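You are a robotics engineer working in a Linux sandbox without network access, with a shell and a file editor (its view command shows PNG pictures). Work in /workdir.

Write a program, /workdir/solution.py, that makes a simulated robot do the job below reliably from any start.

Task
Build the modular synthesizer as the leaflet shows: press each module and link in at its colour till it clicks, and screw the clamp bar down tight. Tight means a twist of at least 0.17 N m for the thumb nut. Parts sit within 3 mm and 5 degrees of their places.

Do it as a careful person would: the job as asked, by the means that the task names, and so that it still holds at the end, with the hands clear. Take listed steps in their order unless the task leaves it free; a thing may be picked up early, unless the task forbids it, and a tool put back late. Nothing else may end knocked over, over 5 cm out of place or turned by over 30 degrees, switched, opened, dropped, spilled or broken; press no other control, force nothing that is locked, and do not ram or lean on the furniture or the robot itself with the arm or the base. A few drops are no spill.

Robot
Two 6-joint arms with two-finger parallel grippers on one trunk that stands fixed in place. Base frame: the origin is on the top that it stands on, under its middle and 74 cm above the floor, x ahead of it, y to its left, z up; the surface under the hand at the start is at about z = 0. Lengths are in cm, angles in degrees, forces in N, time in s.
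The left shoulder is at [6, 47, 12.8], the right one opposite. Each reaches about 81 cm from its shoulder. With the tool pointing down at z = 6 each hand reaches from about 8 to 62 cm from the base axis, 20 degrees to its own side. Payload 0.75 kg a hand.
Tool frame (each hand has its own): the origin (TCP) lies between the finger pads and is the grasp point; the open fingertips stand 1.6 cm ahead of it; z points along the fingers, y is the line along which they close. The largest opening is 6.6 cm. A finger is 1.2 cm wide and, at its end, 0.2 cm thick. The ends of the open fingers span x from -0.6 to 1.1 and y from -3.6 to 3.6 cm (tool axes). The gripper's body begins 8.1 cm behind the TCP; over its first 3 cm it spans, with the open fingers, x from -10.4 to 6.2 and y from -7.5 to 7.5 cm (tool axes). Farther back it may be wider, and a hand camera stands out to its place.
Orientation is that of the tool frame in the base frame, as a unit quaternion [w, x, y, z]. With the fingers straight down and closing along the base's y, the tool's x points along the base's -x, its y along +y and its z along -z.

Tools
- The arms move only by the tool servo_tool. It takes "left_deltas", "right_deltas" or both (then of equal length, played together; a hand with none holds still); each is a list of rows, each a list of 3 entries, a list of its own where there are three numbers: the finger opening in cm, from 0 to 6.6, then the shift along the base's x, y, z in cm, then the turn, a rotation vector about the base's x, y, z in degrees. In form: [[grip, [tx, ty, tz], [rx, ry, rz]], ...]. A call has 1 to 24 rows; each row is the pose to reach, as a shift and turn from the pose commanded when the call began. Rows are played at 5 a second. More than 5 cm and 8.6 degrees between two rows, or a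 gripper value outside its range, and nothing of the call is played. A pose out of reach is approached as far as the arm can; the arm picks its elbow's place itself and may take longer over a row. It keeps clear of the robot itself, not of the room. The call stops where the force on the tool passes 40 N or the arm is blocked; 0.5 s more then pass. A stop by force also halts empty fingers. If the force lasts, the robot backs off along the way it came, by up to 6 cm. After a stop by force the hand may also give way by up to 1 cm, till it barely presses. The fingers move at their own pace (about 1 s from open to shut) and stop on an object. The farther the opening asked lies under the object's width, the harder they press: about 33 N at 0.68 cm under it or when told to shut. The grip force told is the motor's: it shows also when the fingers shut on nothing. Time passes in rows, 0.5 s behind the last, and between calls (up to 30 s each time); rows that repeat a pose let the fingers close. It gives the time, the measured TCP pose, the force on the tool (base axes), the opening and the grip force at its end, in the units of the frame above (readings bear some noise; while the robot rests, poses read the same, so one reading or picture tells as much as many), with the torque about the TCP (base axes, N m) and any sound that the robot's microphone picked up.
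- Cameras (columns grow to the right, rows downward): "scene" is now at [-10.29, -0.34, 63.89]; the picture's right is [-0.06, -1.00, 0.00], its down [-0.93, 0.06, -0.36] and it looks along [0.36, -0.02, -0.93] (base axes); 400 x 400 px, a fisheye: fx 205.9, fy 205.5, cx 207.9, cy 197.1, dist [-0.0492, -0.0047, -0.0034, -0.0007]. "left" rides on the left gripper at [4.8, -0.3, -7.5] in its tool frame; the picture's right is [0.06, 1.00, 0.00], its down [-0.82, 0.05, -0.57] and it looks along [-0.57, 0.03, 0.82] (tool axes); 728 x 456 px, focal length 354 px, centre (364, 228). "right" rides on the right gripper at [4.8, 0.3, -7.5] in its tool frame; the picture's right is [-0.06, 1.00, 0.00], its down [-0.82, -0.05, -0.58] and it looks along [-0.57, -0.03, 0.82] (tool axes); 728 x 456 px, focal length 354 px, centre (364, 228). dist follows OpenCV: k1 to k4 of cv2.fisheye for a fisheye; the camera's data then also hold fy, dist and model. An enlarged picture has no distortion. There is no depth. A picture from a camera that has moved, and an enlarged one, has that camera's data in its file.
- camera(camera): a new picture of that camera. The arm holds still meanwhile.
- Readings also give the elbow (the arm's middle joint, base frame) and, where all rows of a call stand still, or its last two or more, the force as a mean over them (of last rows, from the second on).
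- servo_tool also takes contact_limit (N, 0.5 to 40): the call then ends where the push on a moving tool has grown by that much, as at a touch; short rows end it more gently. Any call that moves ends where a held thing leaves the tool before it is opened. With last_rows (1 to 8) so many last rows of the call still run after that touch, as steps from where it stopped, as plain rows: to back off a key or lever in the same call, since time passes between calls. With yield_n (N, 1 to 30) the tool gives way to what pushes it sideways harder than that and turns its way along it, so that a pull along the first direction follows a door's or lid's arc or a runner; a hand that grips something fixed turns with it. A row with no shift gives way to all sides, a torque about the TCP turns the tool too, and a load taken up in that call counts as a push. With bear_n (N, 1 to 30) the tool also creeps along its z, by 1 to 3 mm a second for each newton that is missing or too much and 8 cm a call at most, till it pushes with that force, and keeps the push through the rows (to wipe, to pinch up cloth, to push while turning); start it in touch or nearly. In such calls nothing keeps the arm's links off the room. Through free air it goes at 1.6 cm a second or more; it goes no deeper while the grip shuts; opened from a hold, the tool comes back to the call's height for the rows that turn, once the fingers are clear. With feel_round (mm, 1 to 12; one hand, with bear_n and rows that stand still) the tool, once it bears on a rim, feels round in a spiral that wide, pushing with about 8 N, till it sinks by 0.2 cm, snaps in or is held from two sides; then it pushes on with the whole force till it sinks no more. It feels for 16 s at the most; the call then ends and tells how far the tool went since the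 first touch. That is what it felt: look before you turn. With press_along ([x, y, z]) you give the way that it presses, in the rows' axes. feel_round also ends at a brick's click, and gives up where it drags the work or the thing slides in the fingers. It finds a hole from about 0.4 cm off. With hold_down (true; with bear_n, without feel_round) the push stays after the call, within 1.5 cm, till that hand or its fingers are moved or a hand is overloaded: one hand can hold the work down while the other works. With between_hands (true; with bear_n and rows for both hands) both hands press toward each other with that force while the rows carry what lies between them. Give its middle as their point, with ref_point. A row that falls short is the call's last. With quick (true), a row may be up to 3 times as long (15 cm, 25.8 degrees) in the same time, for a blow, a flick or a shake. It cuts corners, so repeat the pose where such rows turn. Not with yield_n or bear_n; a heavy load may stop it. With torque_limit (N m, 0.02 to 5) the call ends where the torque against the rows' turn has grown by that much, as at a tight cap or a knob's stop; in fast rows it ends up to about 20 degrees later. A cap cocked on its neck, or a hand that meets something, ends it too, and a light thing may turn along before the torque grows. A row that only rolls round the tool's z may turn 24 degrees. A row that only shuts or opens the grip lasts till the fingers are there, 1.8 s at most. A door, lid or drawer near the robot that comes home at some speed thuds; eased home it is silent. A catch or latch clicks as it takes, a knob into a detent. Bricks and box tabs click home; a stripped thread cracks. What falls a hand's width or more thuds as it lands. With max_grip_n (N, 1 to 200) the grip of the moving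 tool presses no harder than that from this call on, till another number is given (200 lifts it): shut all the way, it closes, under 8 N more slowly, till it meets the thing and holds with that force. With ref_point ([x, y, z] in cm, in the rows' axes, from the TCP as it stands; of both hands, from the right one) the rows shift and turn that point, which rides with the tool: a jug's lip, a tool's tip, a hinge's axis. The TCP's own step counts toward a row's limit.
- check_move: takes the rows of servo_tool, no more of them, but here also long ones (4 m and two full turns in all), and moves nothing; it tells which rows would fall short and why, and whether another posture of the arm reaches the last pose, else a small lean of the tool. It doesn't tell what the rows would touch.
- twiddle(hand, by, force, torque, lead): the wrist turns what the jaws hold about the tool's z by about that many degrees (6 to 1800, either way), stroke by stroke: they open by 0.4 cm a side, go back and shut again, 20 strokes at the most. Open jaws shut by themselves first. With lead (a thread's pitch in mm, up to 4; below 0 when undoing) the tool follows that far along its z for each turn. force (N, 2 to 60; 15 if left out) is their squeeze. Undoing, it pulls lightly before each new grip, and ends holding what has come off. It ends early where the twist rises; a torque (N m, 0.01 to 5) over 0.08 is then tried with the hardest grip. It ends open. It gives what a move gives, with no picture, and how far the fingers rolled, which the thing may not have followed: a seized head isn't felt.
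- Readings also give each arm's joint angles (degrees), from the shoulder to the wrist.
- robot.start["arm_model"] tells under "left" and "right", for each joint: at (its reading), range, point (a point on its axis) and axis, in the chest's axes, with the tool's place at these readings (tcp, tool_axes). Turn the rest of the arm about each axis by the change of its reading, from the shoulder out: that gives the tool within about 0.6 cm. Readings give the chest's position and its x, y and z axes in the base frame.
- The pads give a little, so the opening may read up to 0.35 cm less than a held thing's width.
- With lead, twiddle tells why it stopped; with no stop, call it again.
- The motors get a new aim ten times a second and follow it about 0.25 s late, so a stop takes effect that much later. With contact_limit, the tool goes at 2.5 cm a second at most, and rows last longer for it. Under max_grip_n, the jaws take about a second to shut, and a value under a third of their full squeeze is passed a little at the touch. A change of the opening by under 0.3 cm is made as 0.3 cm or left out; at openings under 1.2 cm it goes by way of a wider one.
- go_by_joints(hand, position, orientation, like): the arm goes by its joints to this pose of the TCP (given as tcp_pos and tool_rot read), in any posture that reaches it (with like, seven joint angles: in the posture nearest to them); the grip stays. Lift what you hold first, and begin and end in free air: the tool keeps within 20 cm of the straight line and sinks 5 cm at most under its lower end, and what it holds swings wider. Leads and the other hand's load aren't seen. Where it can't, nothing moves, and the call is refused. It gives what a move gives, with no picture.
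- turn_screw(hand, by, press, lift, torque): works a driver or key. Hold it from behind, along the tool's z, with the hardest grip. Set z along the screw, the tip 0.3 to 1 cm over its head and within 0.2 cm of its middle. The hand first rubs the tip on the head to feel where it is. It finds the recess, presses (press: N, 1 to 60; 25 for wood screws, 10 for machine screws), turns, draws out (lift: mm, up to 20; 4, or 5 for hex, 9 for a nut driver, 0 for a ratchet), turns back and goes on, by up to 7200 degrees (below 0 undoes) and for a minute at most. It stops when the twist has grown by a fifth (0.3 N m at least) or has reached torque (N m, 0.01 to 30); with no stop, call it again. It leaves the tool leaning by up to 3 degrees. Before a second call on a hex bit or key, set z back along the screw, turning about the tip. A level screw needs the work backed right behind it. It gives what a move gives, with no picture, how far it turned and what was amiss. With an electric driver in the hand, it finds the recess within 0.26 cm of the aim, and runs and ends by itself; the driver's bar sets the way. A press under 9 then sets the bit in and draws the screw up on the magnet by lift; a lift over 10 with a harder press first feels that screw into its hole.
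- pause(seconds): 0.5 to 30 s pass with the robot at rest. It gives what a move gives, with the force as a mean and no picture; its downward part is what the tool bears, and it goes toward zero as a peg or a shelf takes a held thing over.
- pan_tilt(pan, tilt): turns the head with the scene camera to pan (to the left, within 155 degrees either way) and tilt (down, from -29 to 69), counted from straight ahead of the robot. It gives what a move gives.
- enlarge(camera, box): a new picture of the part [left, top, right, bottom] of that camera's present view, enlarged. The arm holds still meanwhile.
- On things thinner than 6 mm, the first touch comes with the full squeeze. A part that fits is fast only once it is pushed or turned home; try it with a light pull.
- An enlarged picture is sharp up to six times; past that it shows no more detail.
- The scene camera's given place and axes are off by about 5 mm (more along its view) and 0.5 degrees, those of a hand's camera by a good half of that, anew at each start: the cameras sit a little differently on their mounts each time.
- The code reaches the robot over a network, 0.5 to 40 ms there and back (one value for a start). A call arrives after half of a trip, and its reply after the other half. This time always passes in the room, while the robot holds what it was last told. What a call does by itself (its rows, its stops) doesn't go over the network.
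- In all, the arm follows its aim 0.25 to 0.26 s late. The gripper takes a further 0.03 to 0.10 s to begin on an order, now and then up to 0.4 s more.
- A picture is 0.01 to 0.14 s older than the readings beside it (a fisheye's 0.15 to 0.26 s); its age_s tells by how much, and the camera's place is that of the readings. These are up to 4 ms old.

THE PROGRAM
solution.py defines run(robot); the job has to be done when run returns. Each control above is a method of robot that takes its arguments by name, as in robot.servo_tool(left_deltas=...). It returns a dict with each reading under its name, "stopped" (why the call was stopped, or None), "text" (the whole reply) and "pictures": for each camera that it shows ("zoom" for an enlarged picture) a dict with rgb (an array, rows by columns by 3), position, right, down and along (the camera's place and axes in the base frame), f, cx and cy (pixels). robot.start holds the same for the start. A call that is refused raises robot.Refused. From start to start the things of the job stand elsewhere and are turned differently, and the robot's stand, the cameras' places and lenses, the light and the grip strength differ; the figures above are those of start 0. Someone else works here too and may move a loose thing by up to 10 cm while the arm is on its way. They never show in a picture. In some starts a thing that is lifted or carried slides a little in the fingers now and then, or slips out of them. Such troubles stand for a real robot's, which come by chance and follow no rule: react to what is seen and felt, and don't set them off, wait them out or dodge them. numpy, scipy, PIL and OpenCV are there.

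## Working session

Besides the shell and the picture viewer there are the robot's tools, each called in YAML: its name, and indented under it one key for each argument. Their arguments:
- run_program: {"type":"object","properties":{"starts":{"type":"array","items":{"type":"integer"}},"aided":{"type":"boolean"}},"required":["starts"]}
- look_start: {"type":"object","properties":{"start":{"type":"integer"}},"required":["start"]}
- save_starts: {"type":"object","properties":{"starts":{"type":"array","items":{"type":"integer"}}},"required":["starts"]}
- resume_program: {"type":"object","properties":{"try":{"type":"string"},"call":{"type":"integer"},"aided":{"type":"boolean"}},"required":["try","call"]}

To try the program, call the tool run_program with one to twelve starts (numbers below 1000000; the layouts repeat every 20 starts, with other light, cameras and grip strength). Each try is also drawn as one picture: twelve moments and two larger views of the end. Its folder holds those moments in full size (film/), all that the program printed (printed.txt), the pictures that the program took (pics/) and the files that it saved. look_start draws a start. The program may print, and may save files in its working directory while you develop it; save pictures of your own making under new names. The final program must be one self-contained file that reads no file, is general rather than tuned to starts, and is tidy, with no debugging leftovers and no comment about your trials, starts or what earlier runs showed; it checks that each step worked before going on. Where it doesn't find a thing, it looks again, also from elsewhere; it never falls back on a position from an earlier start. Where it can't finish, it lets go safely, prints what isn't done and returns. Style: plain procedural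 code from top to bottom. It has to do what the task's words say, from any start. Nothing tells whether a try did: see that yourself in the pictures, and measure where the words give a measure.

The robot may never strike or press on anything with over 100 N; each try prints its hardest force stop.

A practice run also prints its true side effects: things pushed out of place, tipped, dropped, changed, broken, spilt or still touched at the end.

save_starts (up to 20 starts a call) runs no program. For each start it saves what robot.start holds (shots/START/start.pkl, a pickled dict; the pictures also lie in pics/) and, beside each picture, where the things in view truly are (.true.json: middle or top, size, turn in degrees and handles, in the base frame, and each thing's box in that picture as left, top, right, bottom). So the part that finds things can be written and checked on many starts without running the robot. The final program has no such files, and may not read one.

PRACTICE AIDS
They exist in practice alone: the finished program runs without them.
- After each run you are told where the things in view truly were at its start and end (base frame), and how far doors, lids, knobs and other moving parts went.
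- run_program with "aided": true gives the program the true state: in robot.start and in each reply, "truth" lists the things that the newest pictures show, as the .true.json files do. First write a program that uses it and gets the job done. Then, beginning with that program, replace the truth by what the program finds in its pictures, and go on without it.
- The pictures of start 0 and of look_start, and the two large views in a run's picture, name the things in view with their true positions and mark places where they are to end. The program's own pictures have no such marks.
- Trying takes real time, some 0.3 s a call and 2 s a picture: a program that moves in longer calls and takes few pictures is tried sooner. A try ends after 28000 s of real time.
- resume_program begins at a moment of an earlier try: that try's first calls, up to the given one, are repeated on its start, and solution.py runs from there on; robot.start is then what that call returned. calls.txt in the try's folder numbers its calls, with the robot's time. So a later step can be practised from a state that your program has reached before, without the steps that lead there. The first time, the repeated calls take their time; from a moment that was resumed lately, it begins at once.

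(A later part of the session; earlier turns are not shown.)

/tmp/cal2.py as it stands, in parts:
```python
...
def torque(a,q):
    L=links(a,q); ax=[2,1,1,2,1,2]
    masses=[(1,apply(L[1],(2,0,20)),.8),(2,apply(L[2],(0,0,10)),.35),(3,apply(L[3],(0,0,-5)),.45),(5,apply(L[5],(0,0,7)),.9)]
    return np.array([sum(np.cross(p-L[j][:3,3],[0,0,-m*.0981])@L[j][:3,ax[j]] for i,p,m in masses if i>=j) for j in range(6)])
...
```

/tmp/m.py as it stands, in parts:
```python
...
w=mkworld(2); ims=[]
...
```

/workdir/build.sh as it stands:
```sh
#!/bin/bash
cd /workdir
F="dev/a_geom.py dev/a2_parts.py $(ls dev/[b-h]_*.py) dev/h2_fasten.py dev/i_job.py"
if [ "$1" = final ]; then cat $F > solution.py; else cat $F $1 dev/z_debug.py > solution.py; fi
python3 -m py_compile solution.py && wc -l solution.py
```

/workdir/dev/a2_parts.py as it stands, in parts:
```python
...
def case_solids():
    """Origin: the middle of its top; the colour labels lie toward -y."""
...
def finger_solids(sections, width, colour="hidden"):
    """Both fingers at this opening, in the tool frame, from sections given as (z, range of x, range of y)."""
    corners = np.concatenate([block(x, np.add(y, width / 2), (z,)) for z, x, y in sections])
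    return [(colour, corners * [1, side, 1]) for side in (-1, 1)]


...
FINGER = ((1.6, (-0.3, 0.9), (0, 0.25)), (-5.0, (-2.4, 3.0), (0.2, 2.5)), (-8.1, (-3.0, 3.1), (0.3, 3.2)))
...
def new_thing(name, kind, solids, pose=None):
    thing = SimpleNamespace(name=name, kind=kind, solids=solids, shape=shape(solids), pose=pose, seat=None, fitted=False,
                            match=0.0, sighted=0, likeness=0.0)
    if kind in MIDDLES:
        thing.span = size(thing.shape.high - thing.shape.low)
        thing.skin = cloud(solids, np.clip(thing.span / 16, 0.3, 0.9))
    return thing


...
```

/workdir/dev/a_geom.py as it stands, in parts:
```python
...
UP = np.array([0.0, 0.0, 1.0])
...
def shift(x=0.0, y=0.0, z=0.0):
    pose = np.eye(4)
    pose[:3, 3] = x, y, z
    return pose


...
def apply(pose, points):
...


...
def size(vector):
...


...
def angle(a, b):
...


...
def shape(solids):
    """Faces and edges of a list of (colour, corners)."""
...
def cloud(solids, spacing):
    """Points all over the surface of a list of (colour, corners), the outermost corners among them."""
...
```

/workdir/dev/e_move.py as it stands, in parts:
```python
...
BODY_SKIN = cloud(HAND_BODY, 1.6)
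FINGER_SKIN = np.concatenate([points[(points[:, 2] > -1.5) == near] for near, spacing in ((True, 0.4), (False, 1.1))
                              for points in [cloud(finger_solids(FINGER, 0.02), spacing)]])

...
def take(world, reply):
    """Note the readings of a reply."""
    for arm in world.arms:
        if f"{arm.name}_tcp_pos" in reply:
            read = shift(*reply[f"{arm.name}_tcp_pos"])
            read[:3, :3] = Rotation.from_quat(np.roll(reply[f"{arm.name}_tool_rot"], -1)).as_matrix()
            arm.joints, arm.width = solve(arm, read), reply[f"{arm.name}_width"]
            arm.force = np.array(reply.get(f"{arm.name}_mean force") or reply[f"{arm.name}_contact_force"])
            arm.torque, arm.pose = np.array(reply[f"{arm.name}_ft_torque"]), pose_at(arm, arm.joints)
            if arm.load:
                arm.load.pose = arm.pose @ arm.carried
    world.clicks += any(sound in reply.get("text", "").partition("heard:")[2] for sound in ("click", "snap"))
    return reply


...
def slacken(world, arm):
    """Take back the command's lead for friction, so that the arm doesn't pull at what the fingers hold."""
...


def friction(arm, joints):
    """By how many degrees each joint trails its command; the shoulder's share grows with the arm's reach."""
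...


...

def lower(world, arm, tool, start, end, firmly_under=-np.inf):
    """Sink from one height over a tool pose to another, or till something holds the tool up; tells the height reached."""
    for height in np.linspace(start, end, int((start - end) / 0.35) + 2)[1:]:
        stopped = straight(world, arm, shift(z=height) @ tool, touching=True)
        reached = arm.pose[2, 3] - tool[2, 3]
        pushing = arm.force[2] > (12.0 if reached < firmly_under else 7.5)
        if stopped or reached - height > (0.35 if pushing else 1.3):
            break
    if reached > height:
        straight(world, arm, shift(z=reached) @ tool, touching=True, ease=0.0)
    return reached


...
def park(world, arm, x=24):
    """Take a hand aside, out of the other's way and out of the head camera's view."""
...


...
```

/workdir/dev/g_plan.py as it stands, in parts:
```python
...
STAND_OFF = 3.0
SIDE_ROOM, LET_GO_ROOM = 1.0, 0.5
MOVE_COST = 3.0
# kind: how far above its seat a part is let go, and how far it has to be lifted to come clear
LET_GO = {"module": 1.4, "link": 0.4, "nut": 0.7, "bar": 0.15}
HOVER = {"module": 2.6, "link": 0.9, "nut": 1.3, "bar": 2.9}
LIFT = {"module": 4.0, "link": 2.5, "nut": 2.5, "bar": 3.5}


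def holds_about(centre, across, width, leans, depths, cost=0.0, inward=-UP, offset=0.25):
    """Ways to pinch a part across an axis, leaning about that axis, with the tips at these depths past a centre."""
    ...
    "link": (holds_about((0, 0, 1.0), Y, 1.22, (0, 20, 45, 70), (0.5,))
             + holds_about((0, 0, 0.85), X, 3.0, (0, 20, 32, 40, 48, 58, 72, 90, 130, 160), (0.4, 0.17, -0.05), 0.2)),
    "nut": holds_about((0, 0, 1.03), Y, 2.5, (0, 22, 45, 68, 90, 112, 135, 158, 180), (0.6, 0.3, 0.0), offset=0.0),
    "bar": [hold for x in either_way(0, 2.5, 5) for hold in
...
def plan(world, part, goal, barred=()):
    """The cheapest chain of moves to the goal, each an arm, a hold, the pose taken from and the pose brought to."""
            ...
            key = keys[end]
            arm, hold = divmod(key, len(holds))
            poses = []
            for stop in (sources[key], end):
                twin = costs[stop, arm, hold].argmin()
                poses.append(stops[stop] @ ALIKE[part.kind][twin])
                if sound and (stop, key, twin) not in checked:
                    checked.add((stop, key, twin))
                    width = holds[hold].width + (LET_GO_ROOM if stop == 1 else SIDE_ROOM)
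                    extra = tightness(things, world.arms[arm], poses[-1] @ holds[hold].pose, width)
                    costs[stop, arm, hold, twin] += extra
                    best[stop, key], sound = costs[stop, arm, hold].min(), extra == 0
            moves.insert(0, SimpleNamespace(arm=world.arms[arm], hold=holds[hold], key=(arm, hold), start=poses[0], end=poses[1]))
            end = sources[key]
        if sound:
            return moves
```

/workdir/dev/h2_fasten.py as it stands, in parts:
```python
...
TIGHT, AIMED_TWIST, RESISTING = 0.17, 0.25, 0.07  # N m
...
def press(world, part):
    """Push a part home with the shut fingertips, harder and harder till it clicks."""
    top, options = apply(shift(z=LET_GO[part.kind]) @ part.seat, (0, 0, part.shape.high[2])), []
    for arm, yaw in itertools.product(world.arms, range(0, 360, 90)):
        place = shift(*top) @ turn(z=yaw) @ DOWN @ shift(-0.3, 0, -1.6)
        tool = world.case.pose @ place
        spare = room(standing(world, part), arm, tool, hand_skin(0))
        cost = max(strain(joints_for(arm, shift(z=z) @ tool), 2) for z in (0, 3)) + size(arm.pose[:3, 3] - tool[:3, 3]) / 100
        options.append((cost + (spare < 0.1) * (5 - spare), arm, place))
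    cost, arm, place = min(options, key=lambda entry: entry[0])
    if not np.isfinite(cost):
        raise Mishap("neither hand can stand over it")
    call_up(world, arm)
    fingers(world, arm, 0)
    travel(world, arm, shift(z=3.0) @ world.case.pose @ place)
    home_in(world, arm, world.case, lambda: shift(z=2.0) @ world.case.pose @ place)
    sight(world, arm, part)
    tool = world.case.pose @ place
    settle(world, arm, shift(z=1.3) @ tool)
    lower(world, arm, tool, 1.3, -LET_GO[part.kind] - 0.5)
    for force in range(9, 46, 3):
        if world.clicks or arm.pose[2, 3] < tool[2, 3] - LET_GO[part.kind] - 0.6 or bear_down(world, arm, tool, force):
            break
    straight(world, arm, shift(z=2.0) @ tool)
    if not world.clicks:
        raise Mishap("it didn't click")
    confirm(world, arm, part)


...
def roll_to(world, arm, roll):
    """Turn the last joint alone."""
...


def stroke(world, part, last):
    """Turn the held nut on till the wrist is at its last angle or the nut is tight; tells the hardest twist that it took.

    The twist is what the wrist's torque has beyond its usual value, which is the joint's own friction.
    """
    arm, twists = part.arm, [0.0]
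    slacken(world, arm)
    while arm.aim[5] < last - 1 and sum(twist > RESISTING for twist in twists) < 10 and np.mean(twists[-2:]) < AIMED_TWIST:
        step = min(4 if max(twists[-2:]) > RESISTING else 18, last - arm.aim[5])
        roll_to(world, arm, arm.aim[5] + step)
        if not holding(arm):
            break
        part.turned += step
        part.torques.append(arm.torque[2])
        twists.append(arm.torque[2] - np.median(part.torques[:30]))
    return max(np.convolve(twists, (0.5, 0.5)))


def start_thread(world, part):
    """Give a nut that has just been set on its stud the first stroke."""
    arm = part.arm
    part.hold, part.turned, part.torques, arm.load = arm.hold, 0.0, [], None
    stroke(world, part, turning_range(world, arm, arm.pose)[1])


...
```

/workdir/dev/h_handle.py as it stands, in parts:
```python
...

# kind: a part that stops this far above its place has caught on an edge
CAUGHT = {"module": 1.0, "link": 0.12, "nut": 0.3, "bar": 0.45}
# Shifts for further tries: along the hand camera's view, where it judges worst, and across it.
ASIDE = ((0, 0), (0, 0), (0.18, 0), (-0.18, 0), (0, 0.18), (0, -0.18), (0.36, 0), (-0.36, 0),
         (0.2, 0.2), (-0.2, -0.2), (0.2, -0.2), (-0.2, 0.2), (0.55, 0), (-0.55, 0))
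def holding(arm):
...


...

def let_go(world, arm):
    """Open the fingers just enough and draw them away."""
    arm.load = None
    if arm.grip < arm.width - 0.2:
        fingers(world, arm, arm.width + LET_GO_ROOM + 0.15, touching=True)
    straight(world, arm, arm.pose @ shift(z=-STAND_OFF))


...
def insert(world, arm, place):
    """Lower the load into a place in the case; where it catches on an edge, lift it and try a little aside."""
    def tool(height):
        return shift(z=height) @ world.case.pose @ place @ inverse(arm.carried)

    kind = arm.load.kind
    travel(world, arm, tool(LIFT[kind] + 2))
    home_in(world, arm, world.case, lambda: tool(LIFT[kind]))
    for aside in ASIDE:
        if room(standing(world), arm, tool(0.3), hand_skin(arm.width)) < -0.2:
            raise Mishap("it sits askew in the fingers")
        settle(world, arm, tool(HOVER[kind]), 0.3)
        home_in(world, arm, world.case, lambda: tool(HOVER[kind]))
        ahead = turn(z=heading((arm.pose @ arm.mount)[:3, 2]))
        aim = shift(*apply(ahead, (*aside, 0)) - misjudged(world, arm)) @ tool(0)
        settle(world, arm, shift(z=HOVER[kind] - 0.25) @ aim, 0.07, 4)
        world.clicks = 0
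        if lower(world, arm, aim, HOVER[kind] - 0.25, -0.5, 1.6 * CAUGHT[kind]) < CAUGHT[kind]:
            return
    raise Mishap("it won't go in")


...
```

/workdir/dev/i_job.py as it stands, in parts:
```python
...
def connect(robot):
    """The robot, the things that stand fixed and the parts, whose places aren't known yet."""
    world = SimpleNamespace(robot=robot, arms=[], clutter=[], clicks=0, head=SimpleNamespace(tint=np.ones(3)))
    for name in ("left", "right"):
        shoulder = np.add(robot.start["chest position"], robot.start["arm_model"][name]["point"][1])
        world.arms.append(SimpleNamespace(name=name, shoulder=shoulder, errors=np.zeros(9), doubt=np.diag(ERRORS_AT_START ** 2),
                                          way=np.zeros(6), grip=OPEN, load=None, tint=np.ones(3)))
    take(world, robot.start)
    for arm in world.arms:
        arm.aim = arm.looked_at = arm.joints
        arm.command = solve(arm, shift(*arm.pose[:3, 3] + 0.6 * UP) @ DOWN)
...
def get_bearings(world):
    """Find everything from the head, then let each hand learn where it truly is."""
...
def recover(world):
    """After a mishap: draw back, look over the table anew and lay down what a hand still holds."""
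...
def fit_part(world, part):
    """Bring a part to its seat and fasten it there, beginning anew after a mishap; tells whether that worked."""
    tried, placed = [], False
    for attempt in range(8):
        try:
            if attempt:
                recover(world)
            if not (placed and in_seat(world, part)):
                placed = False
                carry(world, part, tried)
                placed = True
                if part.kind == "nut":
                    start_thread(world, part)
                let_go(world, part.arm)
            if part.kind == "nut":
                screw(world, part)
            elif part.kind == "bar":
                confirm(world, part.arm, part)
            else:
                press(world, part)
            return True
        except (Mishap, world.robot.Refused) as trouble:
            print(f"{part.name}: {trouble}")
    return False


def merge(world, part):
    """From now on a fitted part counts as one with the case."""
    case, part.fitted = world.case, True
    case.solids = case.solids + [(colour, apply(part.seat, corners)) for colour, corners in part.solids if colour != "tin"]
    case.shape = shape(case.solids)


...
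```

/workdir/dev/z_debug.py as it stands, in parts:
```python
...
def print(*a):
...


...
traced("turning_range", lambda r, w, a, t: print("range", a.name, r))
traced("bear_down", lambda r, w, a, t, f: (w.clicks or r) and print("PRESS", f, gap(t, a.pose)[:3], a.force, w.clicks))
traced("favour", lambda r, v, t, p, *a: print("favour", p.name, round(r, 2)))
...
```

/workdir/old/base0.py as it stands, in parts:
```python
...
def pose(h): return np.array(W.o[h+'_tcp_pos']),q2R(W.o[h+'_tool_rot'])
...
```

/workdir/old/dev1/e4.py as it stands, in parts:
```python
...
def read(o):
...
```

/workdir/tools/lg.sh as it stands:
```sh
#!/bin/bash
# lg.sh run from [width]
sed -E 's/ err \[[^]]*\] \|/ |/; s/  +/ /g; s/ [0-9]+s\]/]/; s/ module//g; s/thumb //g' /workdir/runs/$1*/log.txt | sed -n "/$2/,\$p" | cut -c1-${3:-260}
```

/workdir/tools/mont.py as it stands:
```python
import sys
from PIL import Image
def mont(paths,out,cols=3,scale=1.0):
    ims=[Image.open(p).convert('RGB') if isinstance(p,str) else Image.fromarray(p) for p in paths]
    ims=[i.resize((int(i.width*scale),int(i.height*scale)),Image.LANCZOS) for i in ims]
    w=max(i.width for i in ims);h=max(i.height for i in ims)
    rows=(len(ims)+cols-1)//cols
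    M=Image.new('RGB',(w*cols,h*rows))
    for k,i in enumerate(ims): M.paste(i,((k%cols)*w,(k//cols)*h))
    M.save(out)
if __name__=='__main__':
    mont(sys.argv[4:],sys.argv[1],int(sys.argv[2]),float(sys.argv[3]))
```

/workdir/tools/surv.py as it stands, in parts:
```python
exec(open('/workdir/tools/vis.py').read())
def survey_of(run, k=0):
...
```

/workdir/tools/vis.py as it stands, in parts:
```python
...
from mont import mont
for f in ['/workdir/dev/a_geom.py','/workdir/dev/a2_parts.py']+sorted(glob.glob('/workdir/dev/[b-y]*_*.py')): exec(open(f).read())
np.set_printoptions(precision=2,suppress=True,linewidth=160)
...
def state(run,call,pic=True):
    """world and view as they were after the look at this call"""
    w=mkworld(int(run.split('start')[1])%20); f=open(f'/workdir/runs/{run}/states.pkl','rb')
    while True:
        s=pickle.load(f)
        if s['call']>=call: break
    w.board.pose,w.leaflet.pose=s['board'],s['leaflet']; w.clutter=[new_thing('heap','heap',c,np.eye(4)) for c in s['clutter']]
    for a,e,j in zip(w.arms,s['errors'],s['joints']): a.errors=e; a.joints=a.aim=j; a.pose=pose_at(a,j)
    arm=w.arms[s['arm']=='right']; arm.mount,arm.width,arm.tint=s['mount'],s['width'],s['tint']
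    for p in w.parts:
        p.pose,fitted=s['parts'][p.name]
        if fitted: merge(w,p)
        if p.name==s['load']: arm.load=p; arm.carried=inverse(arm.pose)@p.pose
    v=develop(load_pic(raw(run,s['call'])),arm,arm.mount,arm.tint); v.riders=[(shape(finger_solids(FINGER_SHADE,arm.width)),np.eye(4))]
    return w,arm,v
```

View /workdir/view/a.png

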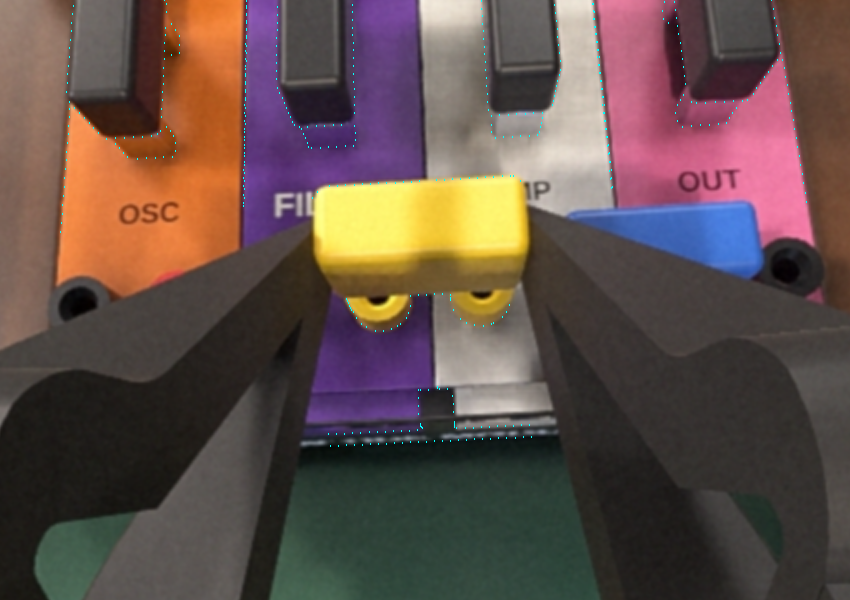

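```bash
cd /workdir && python3 - <<'EOF'
def sub(f, a, b, n=1):
    s=open(f).read(); assert s.count(a)>=1, (f,a); open(f,'w').write(s.replace(a,b,n))
# finger skin
sub('dev/e_move.py','''FINGER_SKIN = np.concatenate([points[(points[:, 2] > -1.5) == near] for near, spacing in ((True, 0.4), (False, 1.1))
                              for points in [cloud(finger_solids(FINGER, 0.02), spacing)]])''','''FINGER_SKIN = np.concatenate([points[(points[:, 2] > low) & (points[:, 2] <= high)]
                              for low, high, spacing in ((0.3, 2, 0.15), (-1.5, 0.3, 0.4), (-9, -1.5, 1.1))
                              for points in [cloud(finger_solids(FINGER, 0.02), spacing)]])''')
sub('dev/e_move.py','''    world.clicks += any(sound in reply.get("text", "").partition("heard:")[2] for sound in ("click", "snap"))
''','''    heard = reply.get("text", "").partition("heard:")[2].split("\\n")[0]
    world.popped |= "pop" in heard
    world.clicked = "click" in heard or "snap" in heard or (world.clicked and "pop" not in heard)
''')
sub('dev/e_move.py','''def lower(world, arm, tool, start, end, firmly_under=-np.inf):''','''def lower(world, arm, tool, start, end, firmly_under=-np.inf, enough=-np.inf):''')
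sub('dev/e_move.py','''        if stopped or reached - height >''','''        if stopped or reached < enough or reached - height >''')
sub('dev/g_plan.py','''SIDE_ROOM, LET_GO_ROOM = 1.0, 0.5
''','''SIDE_ROOM = 1.0
''')
sub('dev/g_plan.py','''LIFT = {"module": 4.0, "link": 2.5, "nut": 2.5, "bar": 3.5}
''','''LIFT = {"module": 4.0, "link": 2.5, "nut": 2.5, "bar": 3.5}
# kind: how much wider than the part the fingers open at its seat
LET_GO_ROOM = {"module": 0.5, "link": 0.3, "nut": 0.5, "bar": 0.5}
''')
sub('dev/g_plan.py','(LET_GO_ROOM if stop == 1','(LET_GO_ROOM[part.kind] if stop == 1')
sub('dev/g_plan.py','(0.4, 0.17, -0.05), 0.2)','(0.4, 0.17, -0.05, -0.28), 0.2)')
sub('dev/g_plan.py','''    "nut": holds_about((0, 0, 1.03), Y, 2.5, (0, 22, 45, 68, 90, 112, 135, 158, 180), (0.6, 0.3, 0.0), offset=0.0),''',
'''    "nut": (holds_about((0, 0, 1.03), Y, 2.5, (0,), (0.6, 0.3), offset=0.0)
            + holds_about((0, 0, 1.03), Y, 2.5, (22, 35, 45, 55, 90), (0.5, 0.3), 0.2)
            + holds_about((0, 0, 0.75), Y, 2.5, (125, 135, 145, 160, 180), (0.5, 0.3, 0.15), 0.2)),''')
sub('dev/h_handle.py','''def let_go(world, arm):
    """Open the fingers just enough and draw them away."""''','''def let_go(world, arm, play_cm=0.5):
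    """Open the fingers just enough and draw them away."""''')
sub('dev/h_handle.py','arm.width + LET_GO_ROOM + 0.15','arm.width + play_cm + 0.12')
sub('dev/h_handle.py','''CAUGHT = {"module": 1.0, "link": 0.12, "nut": 0.3, "bar": 0.45}
''','''CAUGHT = {"module": 1.0, "link": 0.12, "nut": 0.3, "bar": 0.45}
ENOUGH = {"module": 0.0, "link": 0.05, "nut": -0.3, "bar": -0.15}
''')
sub('dev/h_handle.py','# kind: a part that stops this far above its place has caught on an edge','# kind: a part that stops this far above its place has caught on an edge; from this height on it is in far enough')
sub('dev/h_handle.py','world.clicks = 0','world.clicked = False')
sub('dev/h_handle.py','1.6 * CAUGHT[kind]) < CAUGHT','1.6 * CAUGHT[kind], ENOUGH[kind]) < CAUGHT')
sub('dev/h2_fasten.py','''    for force in range(9, 46, 3):
        if world.clicks or''','''    for force in range(9, 33 if part.was_home else 46, 3):
        if world.clicked or''')
sub('dev/h2_fasten.py','if not world.clicks:','if not (world.clicked or part.was_home):')
s=open('dev/h2_fasten.py').read()
a=s.index('def stroke('); b=s.index('def start_thread(')
s=s[:a]+'''def stroke(world, part, last):
    """Turn the held nut on till the wrist is at its last angle or the nut stands; tells the hardest twist that it took.

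    The twist is what the wrist's torque has beyond its usual value, which is the joint's own friction.
    Fingers that slip on a tight nut roll off it sideways.
    """
    arm, twists, free = part.arm, [0.0], part.arm.pose[:2, 3]
    slacken(world, arm)
    while arm.aim[5] < last - 1 and np.mean(twists[-2:]) < AIMED_TWIST and sum(twist > RESISTING for twist in twists) < 10:
        step = min(4 if max(twists[-3:]) > RESISTING else 18, last - arm.aim[5])
        roll_to(world, arm, arm.aim[5] + step)
        part.turned += step
        part.torques.append(arm.torque[2])
        twists.append(arm.torque[2] - np.median(part.torques[:30]))
        if max(twists) < RESISTING:
            free = arm.pose[:2, 3]
        if not holding(arm) or (max(twists) > 1.5 * RESISTING and size(arm.pose[:2, 3] - free) > 0.45):
            break
    return max(np.convolve(twists, (0.5, 0.5)))


'''+s[b:]
open('dev/h2_fasten.py','w').write(s)
sub('dev/a2_parts.py','''seat=None, fitted=False,
                            match''','''seat=None, fitted=False,
                            was_home=False, match''')
s=open('dev/i_job.py').read()
s=s.replace('clicks=0, head','clicked=False, popped=False,\n                            head')
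s=s.replace('''    tried, placed = [], False
''','''    tried, placed, world.clicked = [], part.was_home, False
''')
s=s.replace('''                placed = False
                carry''','''                placed = part.was_home = False
                carry''')
s=s.replace('let_go(world, part.arm)','let_go(world, part.arm, LET_GO_ROOM[part.kind])')
a=s.index('def merge(')
s=s[:a]+'''def mark(world, part, fitted):
    """A fitted part counts as one with the case."""
    part.fitted, part.was_home, part.pose = fitted, True, world.case.pose @ part.seat
    world.case.solids = case_solids() + [(colour, apply(other.seat, corners)) for other in world.parts if other.fitted
                                         for colour, corners in other.solids if colour != "tin"]
    world.case.shape = shape(world.case.solids)


def assemble(world):
    """Fit the parts in the leaflet's order; after a pop, those of the same kind are pressed home once more."""
    for _ in range(3 * len(world.parts)):
        part = next((part for part in world.parts[1:] if not part.fitted), None)
        if part is None:
            return
        if not fit_part(world, part):
            return recover(world)
        for other in world.parts:
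            if world.popped and other.fitted and other.kind == part.kind != "nut":
                mark(world, other, False)
        mark(world, part, True)
        world.popped = False


def run(robot):
    world = connect(robot)
    try:
        get_bearings(world)
        assemble(world)
        for arm in world.arms:
            park(world, arm)
    except (Mishap, robot.Refused) as trouble:
        print(f"Stopped: {trouble}")
    left = [part.name for part in world.parts[1:] if not part.fitted]
    print("Not done: " + ", ".join(left) if left else "All parts are fitted.")
'''
open('dev/i_job.py','w').write(s)
sub('dev/z_debug.py','(w.clicks or r)','(w.clicked or r)'); sub('dev/z_debug.py','a.force, w.clicks','a.force, w.clicked')
sub('tools/vis.py','merge(w,p)','mark(w,p,True)')
EOF
./build.sh; cat > /tmp/t4.py <<'EOF'
exec(open('/workdir/tools/vis.py').read())
import re
print(len(FINGER_SKIN))
def show(m): print("plan", m and " > ".join(f"{x.arm.name[0]} w{x.hold.width} l{x.hold.lean} c{x.hold.cost:.1f} ({angle(-(x.start @ x.hold.pose)[:3, 2], UP):.0f}/{angle(-(x.end @ x.hold.pose)[:3, 2], UP):.0f}) t{angle(x.start[:3, 2], UP):.0f} to {x.end[:3, 3].round()}" for x in m))
for run in sorted(glob.glob('/workdir/runs/020*')):
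    run=run.split('/')[-1]; lines=open(f'/workdir/runs/{run}/log.txt').read().split('\n'); first=False
    for l in lines:
        if 'fit_part' in l: name=l.split('fit_part')[1].strip(); first='link' in name or ('nut' in name and run[-1] in '03')
        if ' plan ' in l and first:
            first=False; w,arm,v=state(run,int(l[1:].split()[0])); p=[p for p in w.parts if p.name==name][0]
            t=time.time(); m=plan(w,p,w.case.pose@shift(z=LET_GO[p.kind])@p.seat); print(run[4:],name,round(time.time()-t,1),end=' '); show(m)
EOF
python3 /tmp/t4.py
```

```text
1883 solution.py
866
start0 left thumb nut 2.9 plan l w2.5 l145 c0.2 (35/55) t179 to [20. 24.  2.] > l w2.5 l55 c0.2 (35/55) t90 to [21.  0.  1.] > l w2.5 l0 c0.0 (0/0) t0 to [40. 11.  7.]
start1 blue link 0.0 plan l w3.0 l48 c0.5 (41/48) t89 to [28. -1.  7.]
start1 yellow link 0.1 plan l w3.0 l48 c0.9 (43/48) t91 to [28.  3.  7.]
start1 red link 0.0 plan l w3.0 l48 c0.9 (42/48) t90 to [28.  7.  7.]
start2 blue link 0.0 plan l w3.0 l58 c0.5 (32/58) t90 to [29. -1.  7.]
start2 yellow link 0.0 plan l w3.0 l40 c0.9 (48/40) t88 to [28.  3.  7.]
start2 red link 0.0 plan l w3.0 l58 c0.9 (32/58) t90 to [28.  7.  7.]
start3 left thumb nut 0.3 plan r w2.5 l0 c0.0 (2/0) t2 to [11.  0.  0.] > l w2.5 l0 c0.0 (0/0) t0 to [39.  2.  7.]
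start3 right thumb nut 3.4 plan l w2.5 l145 c0.2 (35/55) t180 to [24. 18.  2.] > l w2.5 l55 c0.2 (35/55) t90 to [21.  0.  1.] > r w2.5 l0 c0.0 (0/0) t0 to [ 39. -15.   7.]
start5 blue link 0.0 plan l w3.0 l58 c0.5 (33/58) t91 to [ 28. -11.   7.]
start5 yellow link 0.4 plan l w3.0 l90 c0.2 (2/0) t88 to [10.  0.  1.] > r w3.0 l48 c0.9 (42/48) t90 to [28. -7.  7.]
start5 red link 0.0 plan l w3.0 l48 c0.9 (42/48) t90 to [28. -3.  7.]
start6 blue link 0.0 plan l w3.0 l58 c0.5 (31/58) t89 to [29. -0.  7.]
start6 yellow link 0.5 plan l w3.0 l90 c0.2 (1/0) t90 to [24. 20.  2.] > l w3.0 l48 c0.9 (42/48) t90 to [29.  4.  7.]
start6 red link 0.5 plan l w3.0 l90 c1.2 (2/0) t91 to [10.  6.  1.] > l w3.0 l48 c0.9 (42/48) t90 to [29.  7.  7.]
```

```bash
cd /workdir && python3 - <<'EOF'
def sub(f, a, b, n=1):
    s=open(f).read(); assert s.count(a)>=1, (f,a); open(f,'w').write(s.replace(a,b,n))
sub('dev/g_plan.py','''(0, 20, 32, 40, 48, 58, 72, 90, 130, 160), (0.4, 0.17, -0.05, -0.28), 0.2)),''','''(0, 20, 32, 40, 48, 58), (0.4, 0.17, -0.05, -0.28), 0.2)
             + holds_about((0, 0, 0.85), X, 3.0, (72, 90, 110, 130, 160), (0.4, 0.17, 0.0), 0.2)),''')
EOF
./build.sh; python3 /tmp/t4.py | tail -2
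```

```text
1884 solution.py
start6 yellow link 0.4 plan l w3.0 l90 c0.2 (1/0) t90 to [24. 20.  2.] > l w3.0 l48 c0.9 (42/48) t90 to [29.  4.  7.]
start6 red link 0.5 plan None
```

run_program:
  starts: [0,3,5,7,8,9]
  aided: true

```text
start 0: the program ran to its end; ended at 1854 s after 1455 calls; force stops 0; side effects: none; picture: runs/021_start0/film.png
truly, at the start (base frame, cm): synthesizer case middle [33.3, 2.9, 4.5], turned -90.0 degrees; clamp bar middle [20.8, -17.6, 2.4], turned -90.0 degrees; orange oscillator module middle [36.3, -26.0, 2.9], turned -144.0 degrees; purple filter module middle [35.4, 20.5, 2.9], turned 75.0 degrees; white amplifier module middle [38.8, 30.6, 2.9], turned 56.0 degrees; pink output module middle [31.6, -12.4, 2.9], turned 98.0 degrees; red shorting link middle [9.7, 20.0, 0.6], turned 174.0 degrees; blue shorting link middle [10.6, 25.8, 0.6], turned 124.0 degrees; synthesizer kit board middle [30.8, 2.9, 1.0], turned -90.0 degrees; yellow kids t-shirt middle [31.2, 47.7, 2.7], its own corners (two of the hem, then the upper outer ends) [[24.3, 49.2, 0.1], [37.8, 58.7, 0.7], [38.8, 45.0, 0.2], [31.0, 46.4, 0.1]], the middle of its top edge [37.4, 44.9, 0.6], 20% lying open; synthesizer leaflet middle [54.5, -0.9, 13.3], turned -90.0 degrees
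truly, at the end (base frame, cm): synthesizer case middle [33.3, 2.9, 4.5], turned -90.0 degrees; clamp bar middle [39.0, 2.9, 6.1], turned 90.0 degrees; orange oscillator module middle [33.3, 8.5, 4.9], turned -90.0 degrees; purple filter module middle [33.3, 4.8, 4.9], turned -91.0 degrees; white amplifier module middle [33.3, 1.1, 4.9], turned -91.0 degrees; pink output module middle [33.3, -2.6, 4.9], turned -90.0 degrees; red shorting link middle [9.7, 20.0, 0.6], turned 174.0 degrees; yellow kids t-shirt middle [31.2, 47.7, 2.7], its own corners (two of the hem, then the upper outer ends) [[24.3, 49.2, 0.1], [37.8, 58.7, 0.7], [38.8, 45.0, 0.2], [31.0, 46.4, 0.1]], the middle of its top edge [37.4, 44.9, 0.6], 20% lying open
purple module: the purple module isn't where it was
left thumb nut: it found no way there; nothing moved
red link: the left hand didn't get there
red link: row 1 steps farther than a row can; nothing moved
red link: row 1 steps farther than a row can; nothing moved
red link: row 1 steps farther than a row can; nothing moved
red link: row 1 steps farther than a row can; nothing moved
red link: row 1 steps farther than a row can; nothing moved
red link: row 1 steps farther than a row can; nothing moved
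red link: row 1 steps farther than a row can; nothing moved
Not done: red link
! calls 1447 cpu 120

start 3: the program ran to its end; ended at 1685 s after 1309 calls; force stops 0; side effects: none; picture: runs/021_start3/film.png
truly, at the start (base frame, cm): synthesizer case middle [33.3, -7.1, 4.5], turned -90.0 degrees; clamp bar middle [20.8, -27.6, 2.4], turned -90.0 degrees; orange oscillator module middle [30.3, -38.3, 2.9], turned 54.0 degrees; purple filter module middle [34.3, 9.9, 4.1], turned -92.0 degrees; white amplifier module middle [36.2, 16.1, 2.9], turned 98.0 degrees; pink output module middle [35.4, -27.9, 2.9], turned 78.0 degrees; thumb nut middle [14.4, -23.9, 0.8], turned 47.0 degrees; red shorting link middle [22.5, 10.0, 1.7], turned 166.0 degrees; blue shorting link middle [14.5, 27.6, 0.6], turned -56.0 degrees; synthesizer kit board middle [30.8, -7.1, 1.0], turned -90.0 degrees; synthesizer leaflet middle [54.2, -8.6, 13.3], turned -89.0 degrees; yellow kids t-shirt middle [31.2, 37.7, 2.7], its own corners (two of the hem, then the upper outer ends) [[24.3, 39.2, 0.1], [37.8, 48.7, 0.7], [38.8, 35.0, 0.2], [31.0, 36.4, 0.1]], the middle of its top edge [37.4, 34.9, 0.6], 20% lying open
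truly, at the end (base frame, cm): synthesizer case middle [32.9, -6.9, 4.5], turned -89.0 degrees; clamp bar middle [38.5, -6.9, 6.1], turned 91.0 degrees; orange oscillator module middle [32.7, -1.4, 4.9], turned -89.0 degrees; purple filter module middle [32.8, -5.1, 4.9], turned -89.0 degrees; white amplifier module middle [32.9, -8.8, 4.9], turned -89.0 degrees; pink output module middle [33.0, -12.5, 4.9], turned -89.0 degrees; thumb nut middle [38.8, -15.8, 7.3], turned -73.0 degrees; thumb nut middle [38.4, 2.2, 7.3], turned 149.0 degrees; red shorting link middle [28.1, -3.3, 6.9], turned 90.0 degrees; yellow shorting link middle [28.2, -7.0, 6.9], turned -88.0 degrees; blue shorting link middle [28.3, -10.7, 6.9], turned 93.0 degrees; yellow kids t-shirt middle [31.2, 37.7, 2.7], its own corners (two of the hem, then the upper outer ends) [[24.3, 39.2, 0.1], [37.8, 48.7, 0.7], [38.8, 35.0, 0.2], [31.0, 36.4, 0.1]], the middle of its top edge [37.4, 34.9, 0.6], 20% lying open
purple module: the left hand can't reach that far
All parts are fitted.
! calls 1309 cpu 97

start 5: the program ran to its end; ended at 1582 s after 1237 calls; force stops 0; side effects: none; picture: runs/021_start5/film.png
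truly, at the start (base frame, cm): synthesizer case middle [33.3, -7.1, 4.5], turned -90.0 degrees; clamp bar middle [20.8, -27.6, 2.4], turned -90.0 degrees; orange oscillator module middle [36.0, -35.0, 2.9], turned 147.0 degrees; purple filter module middle [34.1, 11.9, 2.9], turned -83.0 degrees; white amplifier module middle [34.3, 18.4, 4.1], turned -88.0 degrees; pink output module middle [34.3, -24.1, 4.1], turned -93.0 degrees; red shorting link middle [24.3, 13.1, 1.7], turned -90.0 degrees; yellow shorting link middle [8.9, 6.6, 0.6], turned -96.0 degrees; blue shorting link middle [21.3, 23.8, 1.7], turned 14.0 degrees; synthesizer kit board middle [30.8, -7.1, 1.0], turned -90.0 degrees; synthesizer leaflet middle [54.6, -6.5, 13.3], turned -91.0 degrees; yellow kids t-shirt middle [31.2, 37.7, 2.7], its own corners (two of the hem, then the upper outer ends) [[24.3, 39.2, 0.1], [37.8, 48.7, 0.7], [38.8, 35.0, 0.2], [31.0, 36.4, 0.1]], the middle of its top edge [37.4, 34.9, 0.6], 20% lying open; stickers stock case middle [73.5, -35.0, 4.0], turned 0.0 degrees
truly, at the end (base frame, cm): synthesizer case middle [33.2, -7.0, 4.5], turned -89.0 degrees; clamp bar middle [39.0, -6.9, 6.1], turned -89.0 degrees; orange oscillator module middle [33.1, -1.4, 4.9], turned -89.0 degrees; purple filter module middle [33.2, -5.1, 4.9], turned -89.0 degrees; white amplifier module middle [33.2, -8.8, 4.9], turned -89.0 degrees; pink output module middle [33.3, -12.5, 4.9], turned -89.0 degrees; thumb nut middle [38.7, 2.1, 7.3], turned 71.0 degrees; thumb nut middle [39.0, -15.9, 7.3], turned 85.0 degrees; red shorting link middle [28.4, -3.4, 6.9], turned 90.0 degrees; yellow shorting link middle [28.5, -7.1, 6.9], turned 92.0 degrees; blue shorting link middle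 [28.6, -10.8, 6.9], turned 89.0 degrees; yellow kids t-shirt middle [31.2, 37.7, 2.7], its own corners (two of the hem, then the upper outer ends) [[24.3, 39.2, 0.1], [37.8, 48.7, 0.7], [38.8, 35.0, 0.2], [31.0, 36.4, 0.1]], the middle of its top edge [37.4, 34.9, 0.6], 20% lying open
All parts are fitted.
! calls 1237 cpu 84

start 7: the program ran to its end; ended at 1469 s after 1202 calls; force stops 0; side effects: none; picture: runs/021_start7/film.png
truly, at the start (base frame, cm): synthesizer case middle [33.3, 2.9, 4.5], turned -90.0 degrees; clamp bar middle [20.8, -17.6, 2.4], turned -90.0 degrees; orange oscillator module middle [32.4, -28.0, 2.9], turned 44.0 degrees; purple filter module middle [34.3, 19.9, 4.1], turned -92.0 degrees; white amplifier module middle [35.9, 27.4, 2.9], turned 81.0 degrees; pink output module middle [34.3, -14.1, 4.1], turned -93.0 degrees; red shorting link middle [7.3, 20.0, 0.6], turned -126.0 degrees; yellow shorting link middle [16.1, 17.9, 0.6], turned 160.0 degrees; blue shorting link middle [4.9, 28.2, 0.6], turned 78.0 degrees; synthesizer kit board middle [30.8, 2.9, 1.0], turned -90.0 degrees; synthesizer leaflet middle [54.2, 1.6, 13.3], turned -89.0 degrees; yellow kids t-shirt middle [31.2, 47.7, 2.7], its own corners (two of the hem, then the upper outer ends) [[24.3, 49.2, 0.1], [37.8, 58.7, 0.7], [38.8, 45.0, 0.2], [31.0, 46.4, 0.1]], the middle of its top edge [37.4, 44.9, 0.6], 20% lying open
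truly, at the end (base frame, cm): synthesizer case middle [32.9, 2.9, 4.5], turned -90.0 degrees; clamp bar middle [38.6, 2.8, 6.1], turned 90.0 degrees; orange oscillator module middle [32.9, 8.5, 4.9], turned -90.0 degrees; purple filter module middle [32.9, 4.8, 4.9], turned -90.0 degrees; white amplifier module middle [32.9, 1.1, 4.9], turned -90.0 degrees; pink output module middle [32.9, -2.6, 4.9], turned -90.0 degrees; red shorting link middle [7.3, 20.0, 0.6], turned -126.0 degrees; yellow shorting link middle [16.1, 17.9, 0.6], turned 160.0 degrees; yellow kids t-shirt middle [31.2, 47.7, 2.7], its own corners (two of the hem, then the upper outer ends) [[24.3, 49.2, 0.1], [37.8, 58.7, 0.7], [38.8, 45.0, 0.2], [31.0, 46.4, 0.1]], the middle of its top edge [37.4, 44.9, 0.6], 20% lying open
purple module: it has slipped in the fingers
yellow link: no hand can take it as it lies
yellow link: no hand can take it as it lies
yellow link: no hand can take it as it lies
yellow link: no hand can take it as it lies
yellow link: no hand can take it as it lies
yellow link: no hand can take it as it lies
yellow link: no hand can take it as it lies
yellow link: no hand can take it as it lies
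Not done: yellow link, red link
! calls 1202 cpu 97

start 8: the program ran to its end; ended at 1565 s after 1274 calls; force stops 0; side effects: none; picture: runs/021_start8/film.png
truly, at the start (base frame, cm): synthesizer case middle [33.3, -7.1, 4.5], turned -90.0 degrees; clamp bar middle [20.8, -27.6, 2.4], turned -90.0 degrees; orange oscillator module middle [37.8, -35.9, 2.9], turned 140.0 degrees; purple filter module middle [34.3, 9.9, 4.1], turned -92.0 degrees; white amplifier module middle [37.7, 20.3, 2.9], turned 65.0 degrees; pink output module middle [34.3, -24.1, 4.1], turned -93.0 degrees; thumb nut middle [19.0, -6.0, 1.9], turned -166.0 degrees; thumb nut middle [12.0, -6.3, 0.8], turned 121.0 degrees; red shorting link middle [19.5, 12.0, 1.7], turned 83.0 degrees; yellow shorting link middle [12.0, 6.3, 0.6], turned -108.0 degrees; blue shorting link middle [17.2, 20.7, 1.2], turned 33.0 degrees; synthesizer kit board middle [30.8, -7.1, 1.0], turned -90.0 degrees; synthesizer leaflet middle [53.9, -7.1, 13.3], turned -90.0 degrees; yellow kids t-shirt middle [31.2, 37.7, 2.7], its own corners (two of the hem, then the upper outer ends) [[24.3, 39.2, 0.1], [37.8, 48.7, 0.7], [38.8, 35.0, 0.2], [31.0, 36.4, 0.1]], the middle of its top edge [37.4, 34.9, 0.6], 20% lying open
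truly, at the end (base frame, cm): synthesizer case middle [33.2, -7.0, 4.5], turned -90.0 degrees; clamp bar middle [39.0, -6.9, 6.1], turned 90.0 degrees; orange oscillator module middle [33.2, -1.5, 4.9], turned -90.0 degrees; purple filter module middle [33.2, -5.2, 4.9], turned -90.0 degrees; white amplifier module middle [33.3, -8.9, 4.9], turned -90.0 degrees; pink output module middle [33.3, -12.6, 4.9], turned -90.0 degrees; thumb nut middle [39.0, -16.0, 7.3], turned -164.0 degrees; thumb nut middle [38.9, 2.0, 7.3], turned -90.0 degrees; red shorting link middle [28.5, -3.4, 6.9], turned 90.0 degrees; yellow shorting link middle [28.5, -7.0, 6.9], turned 90.0 degrees; blue shorting link middle [28.6, -10.7, 6.9], turned 90.0 degrees; yellow kids t-shirt middle [31.2, 37.7, 2.7], its own corners (two of the hem, then the upper outer ends) [[24.3, 39.2, 0.1], [37.8, 48.7, 0.7], [38.8, 35.0, 0.2], [31.0, 36.4, 0.1]], the middle of its top edge [37.4, 34.9, 0.6], 20% lying open
purple module: it has slipped in the fingers
All parts are fitted.
! calls 1274 cpu 88

start 9: the program ran to its end; ended at 1557 s after 1246 calls; force stops 0; side effects: none; picture: runs/021_start9/film.png
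truly, at the start (base frame, cm): synthesizer case middle [33.3, -7.1, 4.5], turned -90.0 degrees; clamp bar middle [20.8, -27.6, 2.4], turned -90.0 degrees; orange oscillator module middle [34.3, -35.3, 2.9], turned -136.0 degrees; purple filter module middle [34.3, 9.9, 4.1], turned -92.0 degrees; white amplifier module middle [34.3, 18.4, 4.1], turned -88.0 degrees; pink output module middle [29.8, -24.4, 2.9], turned 73.0 degrees; red shorting link middle [22.1, 10.1, 1.7], turned -81.0 degrees; yellow shorting link middle [6.3, 5.8, 0.6], turned -164.0 degrees; blue shorting link middle [18.8, 23.1, 1.7], turned 145.0 degrees; synthesizer kit board middle [30.8, -7.1, 1.0], turned -90.0 degrees; synthesizer leaflet middle [54.7, 2.9, 13.3], turned -91.0 degrees; yellow kids t-shirt middle [31.2, 37.7, 2.7], its own corners (two of the hem, then the upper outer ends) [[24.3, 39.2, 0.1], [37.8, 48.7, 0.7], [38.8, 35.0, 0.2], [31.0, 36.4, 0.1]], the middle of its top edge [37.4, 34.9, 0.6], 20% lying open
truly, at the end (base frame, cm): synthesizer case middle [33.2, -7.0, 4.5], turned -89.0 degrees; clamp bar middle [38.8, -7.1, 6.1], turned 90.0 degrees; orange oscillator module middle [33.1, -1.5, 4.9], turned -90.0 degrees; purple filter module middle [33.1, -5.2, 4.9], turned -90.0 degrees; white amplifier module middle [33.2, -8.9, 4.9], turned -89.0 degrees; pink output module middle [33.2, -12.6, 4.9], turned -89.0 degrees; red shorting link middle [22.1, 10.1, 1.7], turned -81.0 degrees; yellow kids t-shirt middle [31.2, 37.7, 2.7], its own corners (two of the hem, then the upper outer ends) [[24.3, 39.2, 0.1], [37.8, 48.7, 0.7], [38.8, 35.0, 0.2], [31.0, 36.4, 0.1]], the middle of its top edge [37.4, 34.9, 0.6], 20% lying open
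red link: no hand can take it as it lies
red link: no hand can take it as it lies
red link: no hand can take it as it lies
red link: no hand can take it as it lies
red link: no hand can take it as it lies
red link: no hand can take it as it lies
red link: no hand can take it as it lies
red link: no hand can take it as it lies
Not done: red link
! calls 1246 cpu 93
```

```bash
cd /workdir && tools/lg.sh 021_start0 "fit_part red" 200 | head -24; awk -F'[][]' '$2>=1425' runs/021_start0/moves.txt | sed -E 's/ +/ /g; s/want \[[^]]*\] //' | cut -c1-260 | head -20
```

```text
[1384] fit_part red link
[1384] carry red link 
[1384] locate red link
[1384] inspect red link
[1387] look left True | red link 64/0.88 err [ 0.96 -0.4 0.04] tilt 89/90
[1387] hunt red link 37 [10.64 19.62 0.58] tilt 90 64/0.92/0.93
[1387] plan l w3.0 l58 (32/58) from [10.56 18.92 0.58] t90 to [29.49 5.81 6.83]
[1387] pick red link 
[1394] look left True | red link 74/0.85 err [ 0.98 -0.28 0.03] tilt 91/90
[1400] MISHAP the left hand didn't get there
[1400] MISHAP the left hand didn't get there
[1400] red link: the left hand didn't get there
[1400] recover 
[1400] survey 
[1401] red link: row 1 steps farther than a row can; nothing moved
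[1401] recover 
[1401] survey 
[1402] red link: row 1 steps farther than a row can; nothing moved
[1402] recover 
[1402] survey 
[1409] carry red link 
[1409] locate red link
[1409] inspect red link
[1411] red link: row 1 steps farther than a row can; nothing moved
[1432] l n27 q [ 35.21 -27. 103.39 0.11 107.58 34.32] left [-0.25 -0.69 -0.89 -4.77 -0.98 -0.21] = [ 1.22 -1.19 0.72 -2.32 -4.74 -1.18] F [-2.5 -1.9 -5.3] w 6.59 []
[1440] l n12 q [ 39.79 -30.96 100.4 -6.89 116.92 46.21] left [ -4.83 3.28 2.1 2.23 -10.32 -12.11] = [ 3.82 1.78 -2.31 4.36 -1.38 8.87] F [-0.5 -3.1 -6.6] w 6.59 []
[1447] l n3 q [ 32.53 -26.42 104.32 -1.25 108.32 32.55] left [ 2.43 -1.26 -1.82 -3.41 -1.72 1.56] = [ 0.73 0.11 1.33 -0.15 -5.96 0.16] F [-0.2 1.7 4.1] w 6.59 []
```

```bash
cd /workdir && f() { ls runs/$1/L*.jpg | tail -${2:-1} | head -1; }; python3 tools/mont.py view/a.png 2 1 $(f 021_start7) $(f 021_start9) $(f 021_start0) runs/020_start6/L$(tools/lg.sh 020_start6 "fit_part red" | grep -m1 plan | sed -E 's/\[([0-9]+).*/\1/').jpg
```

```text
(no output)
```

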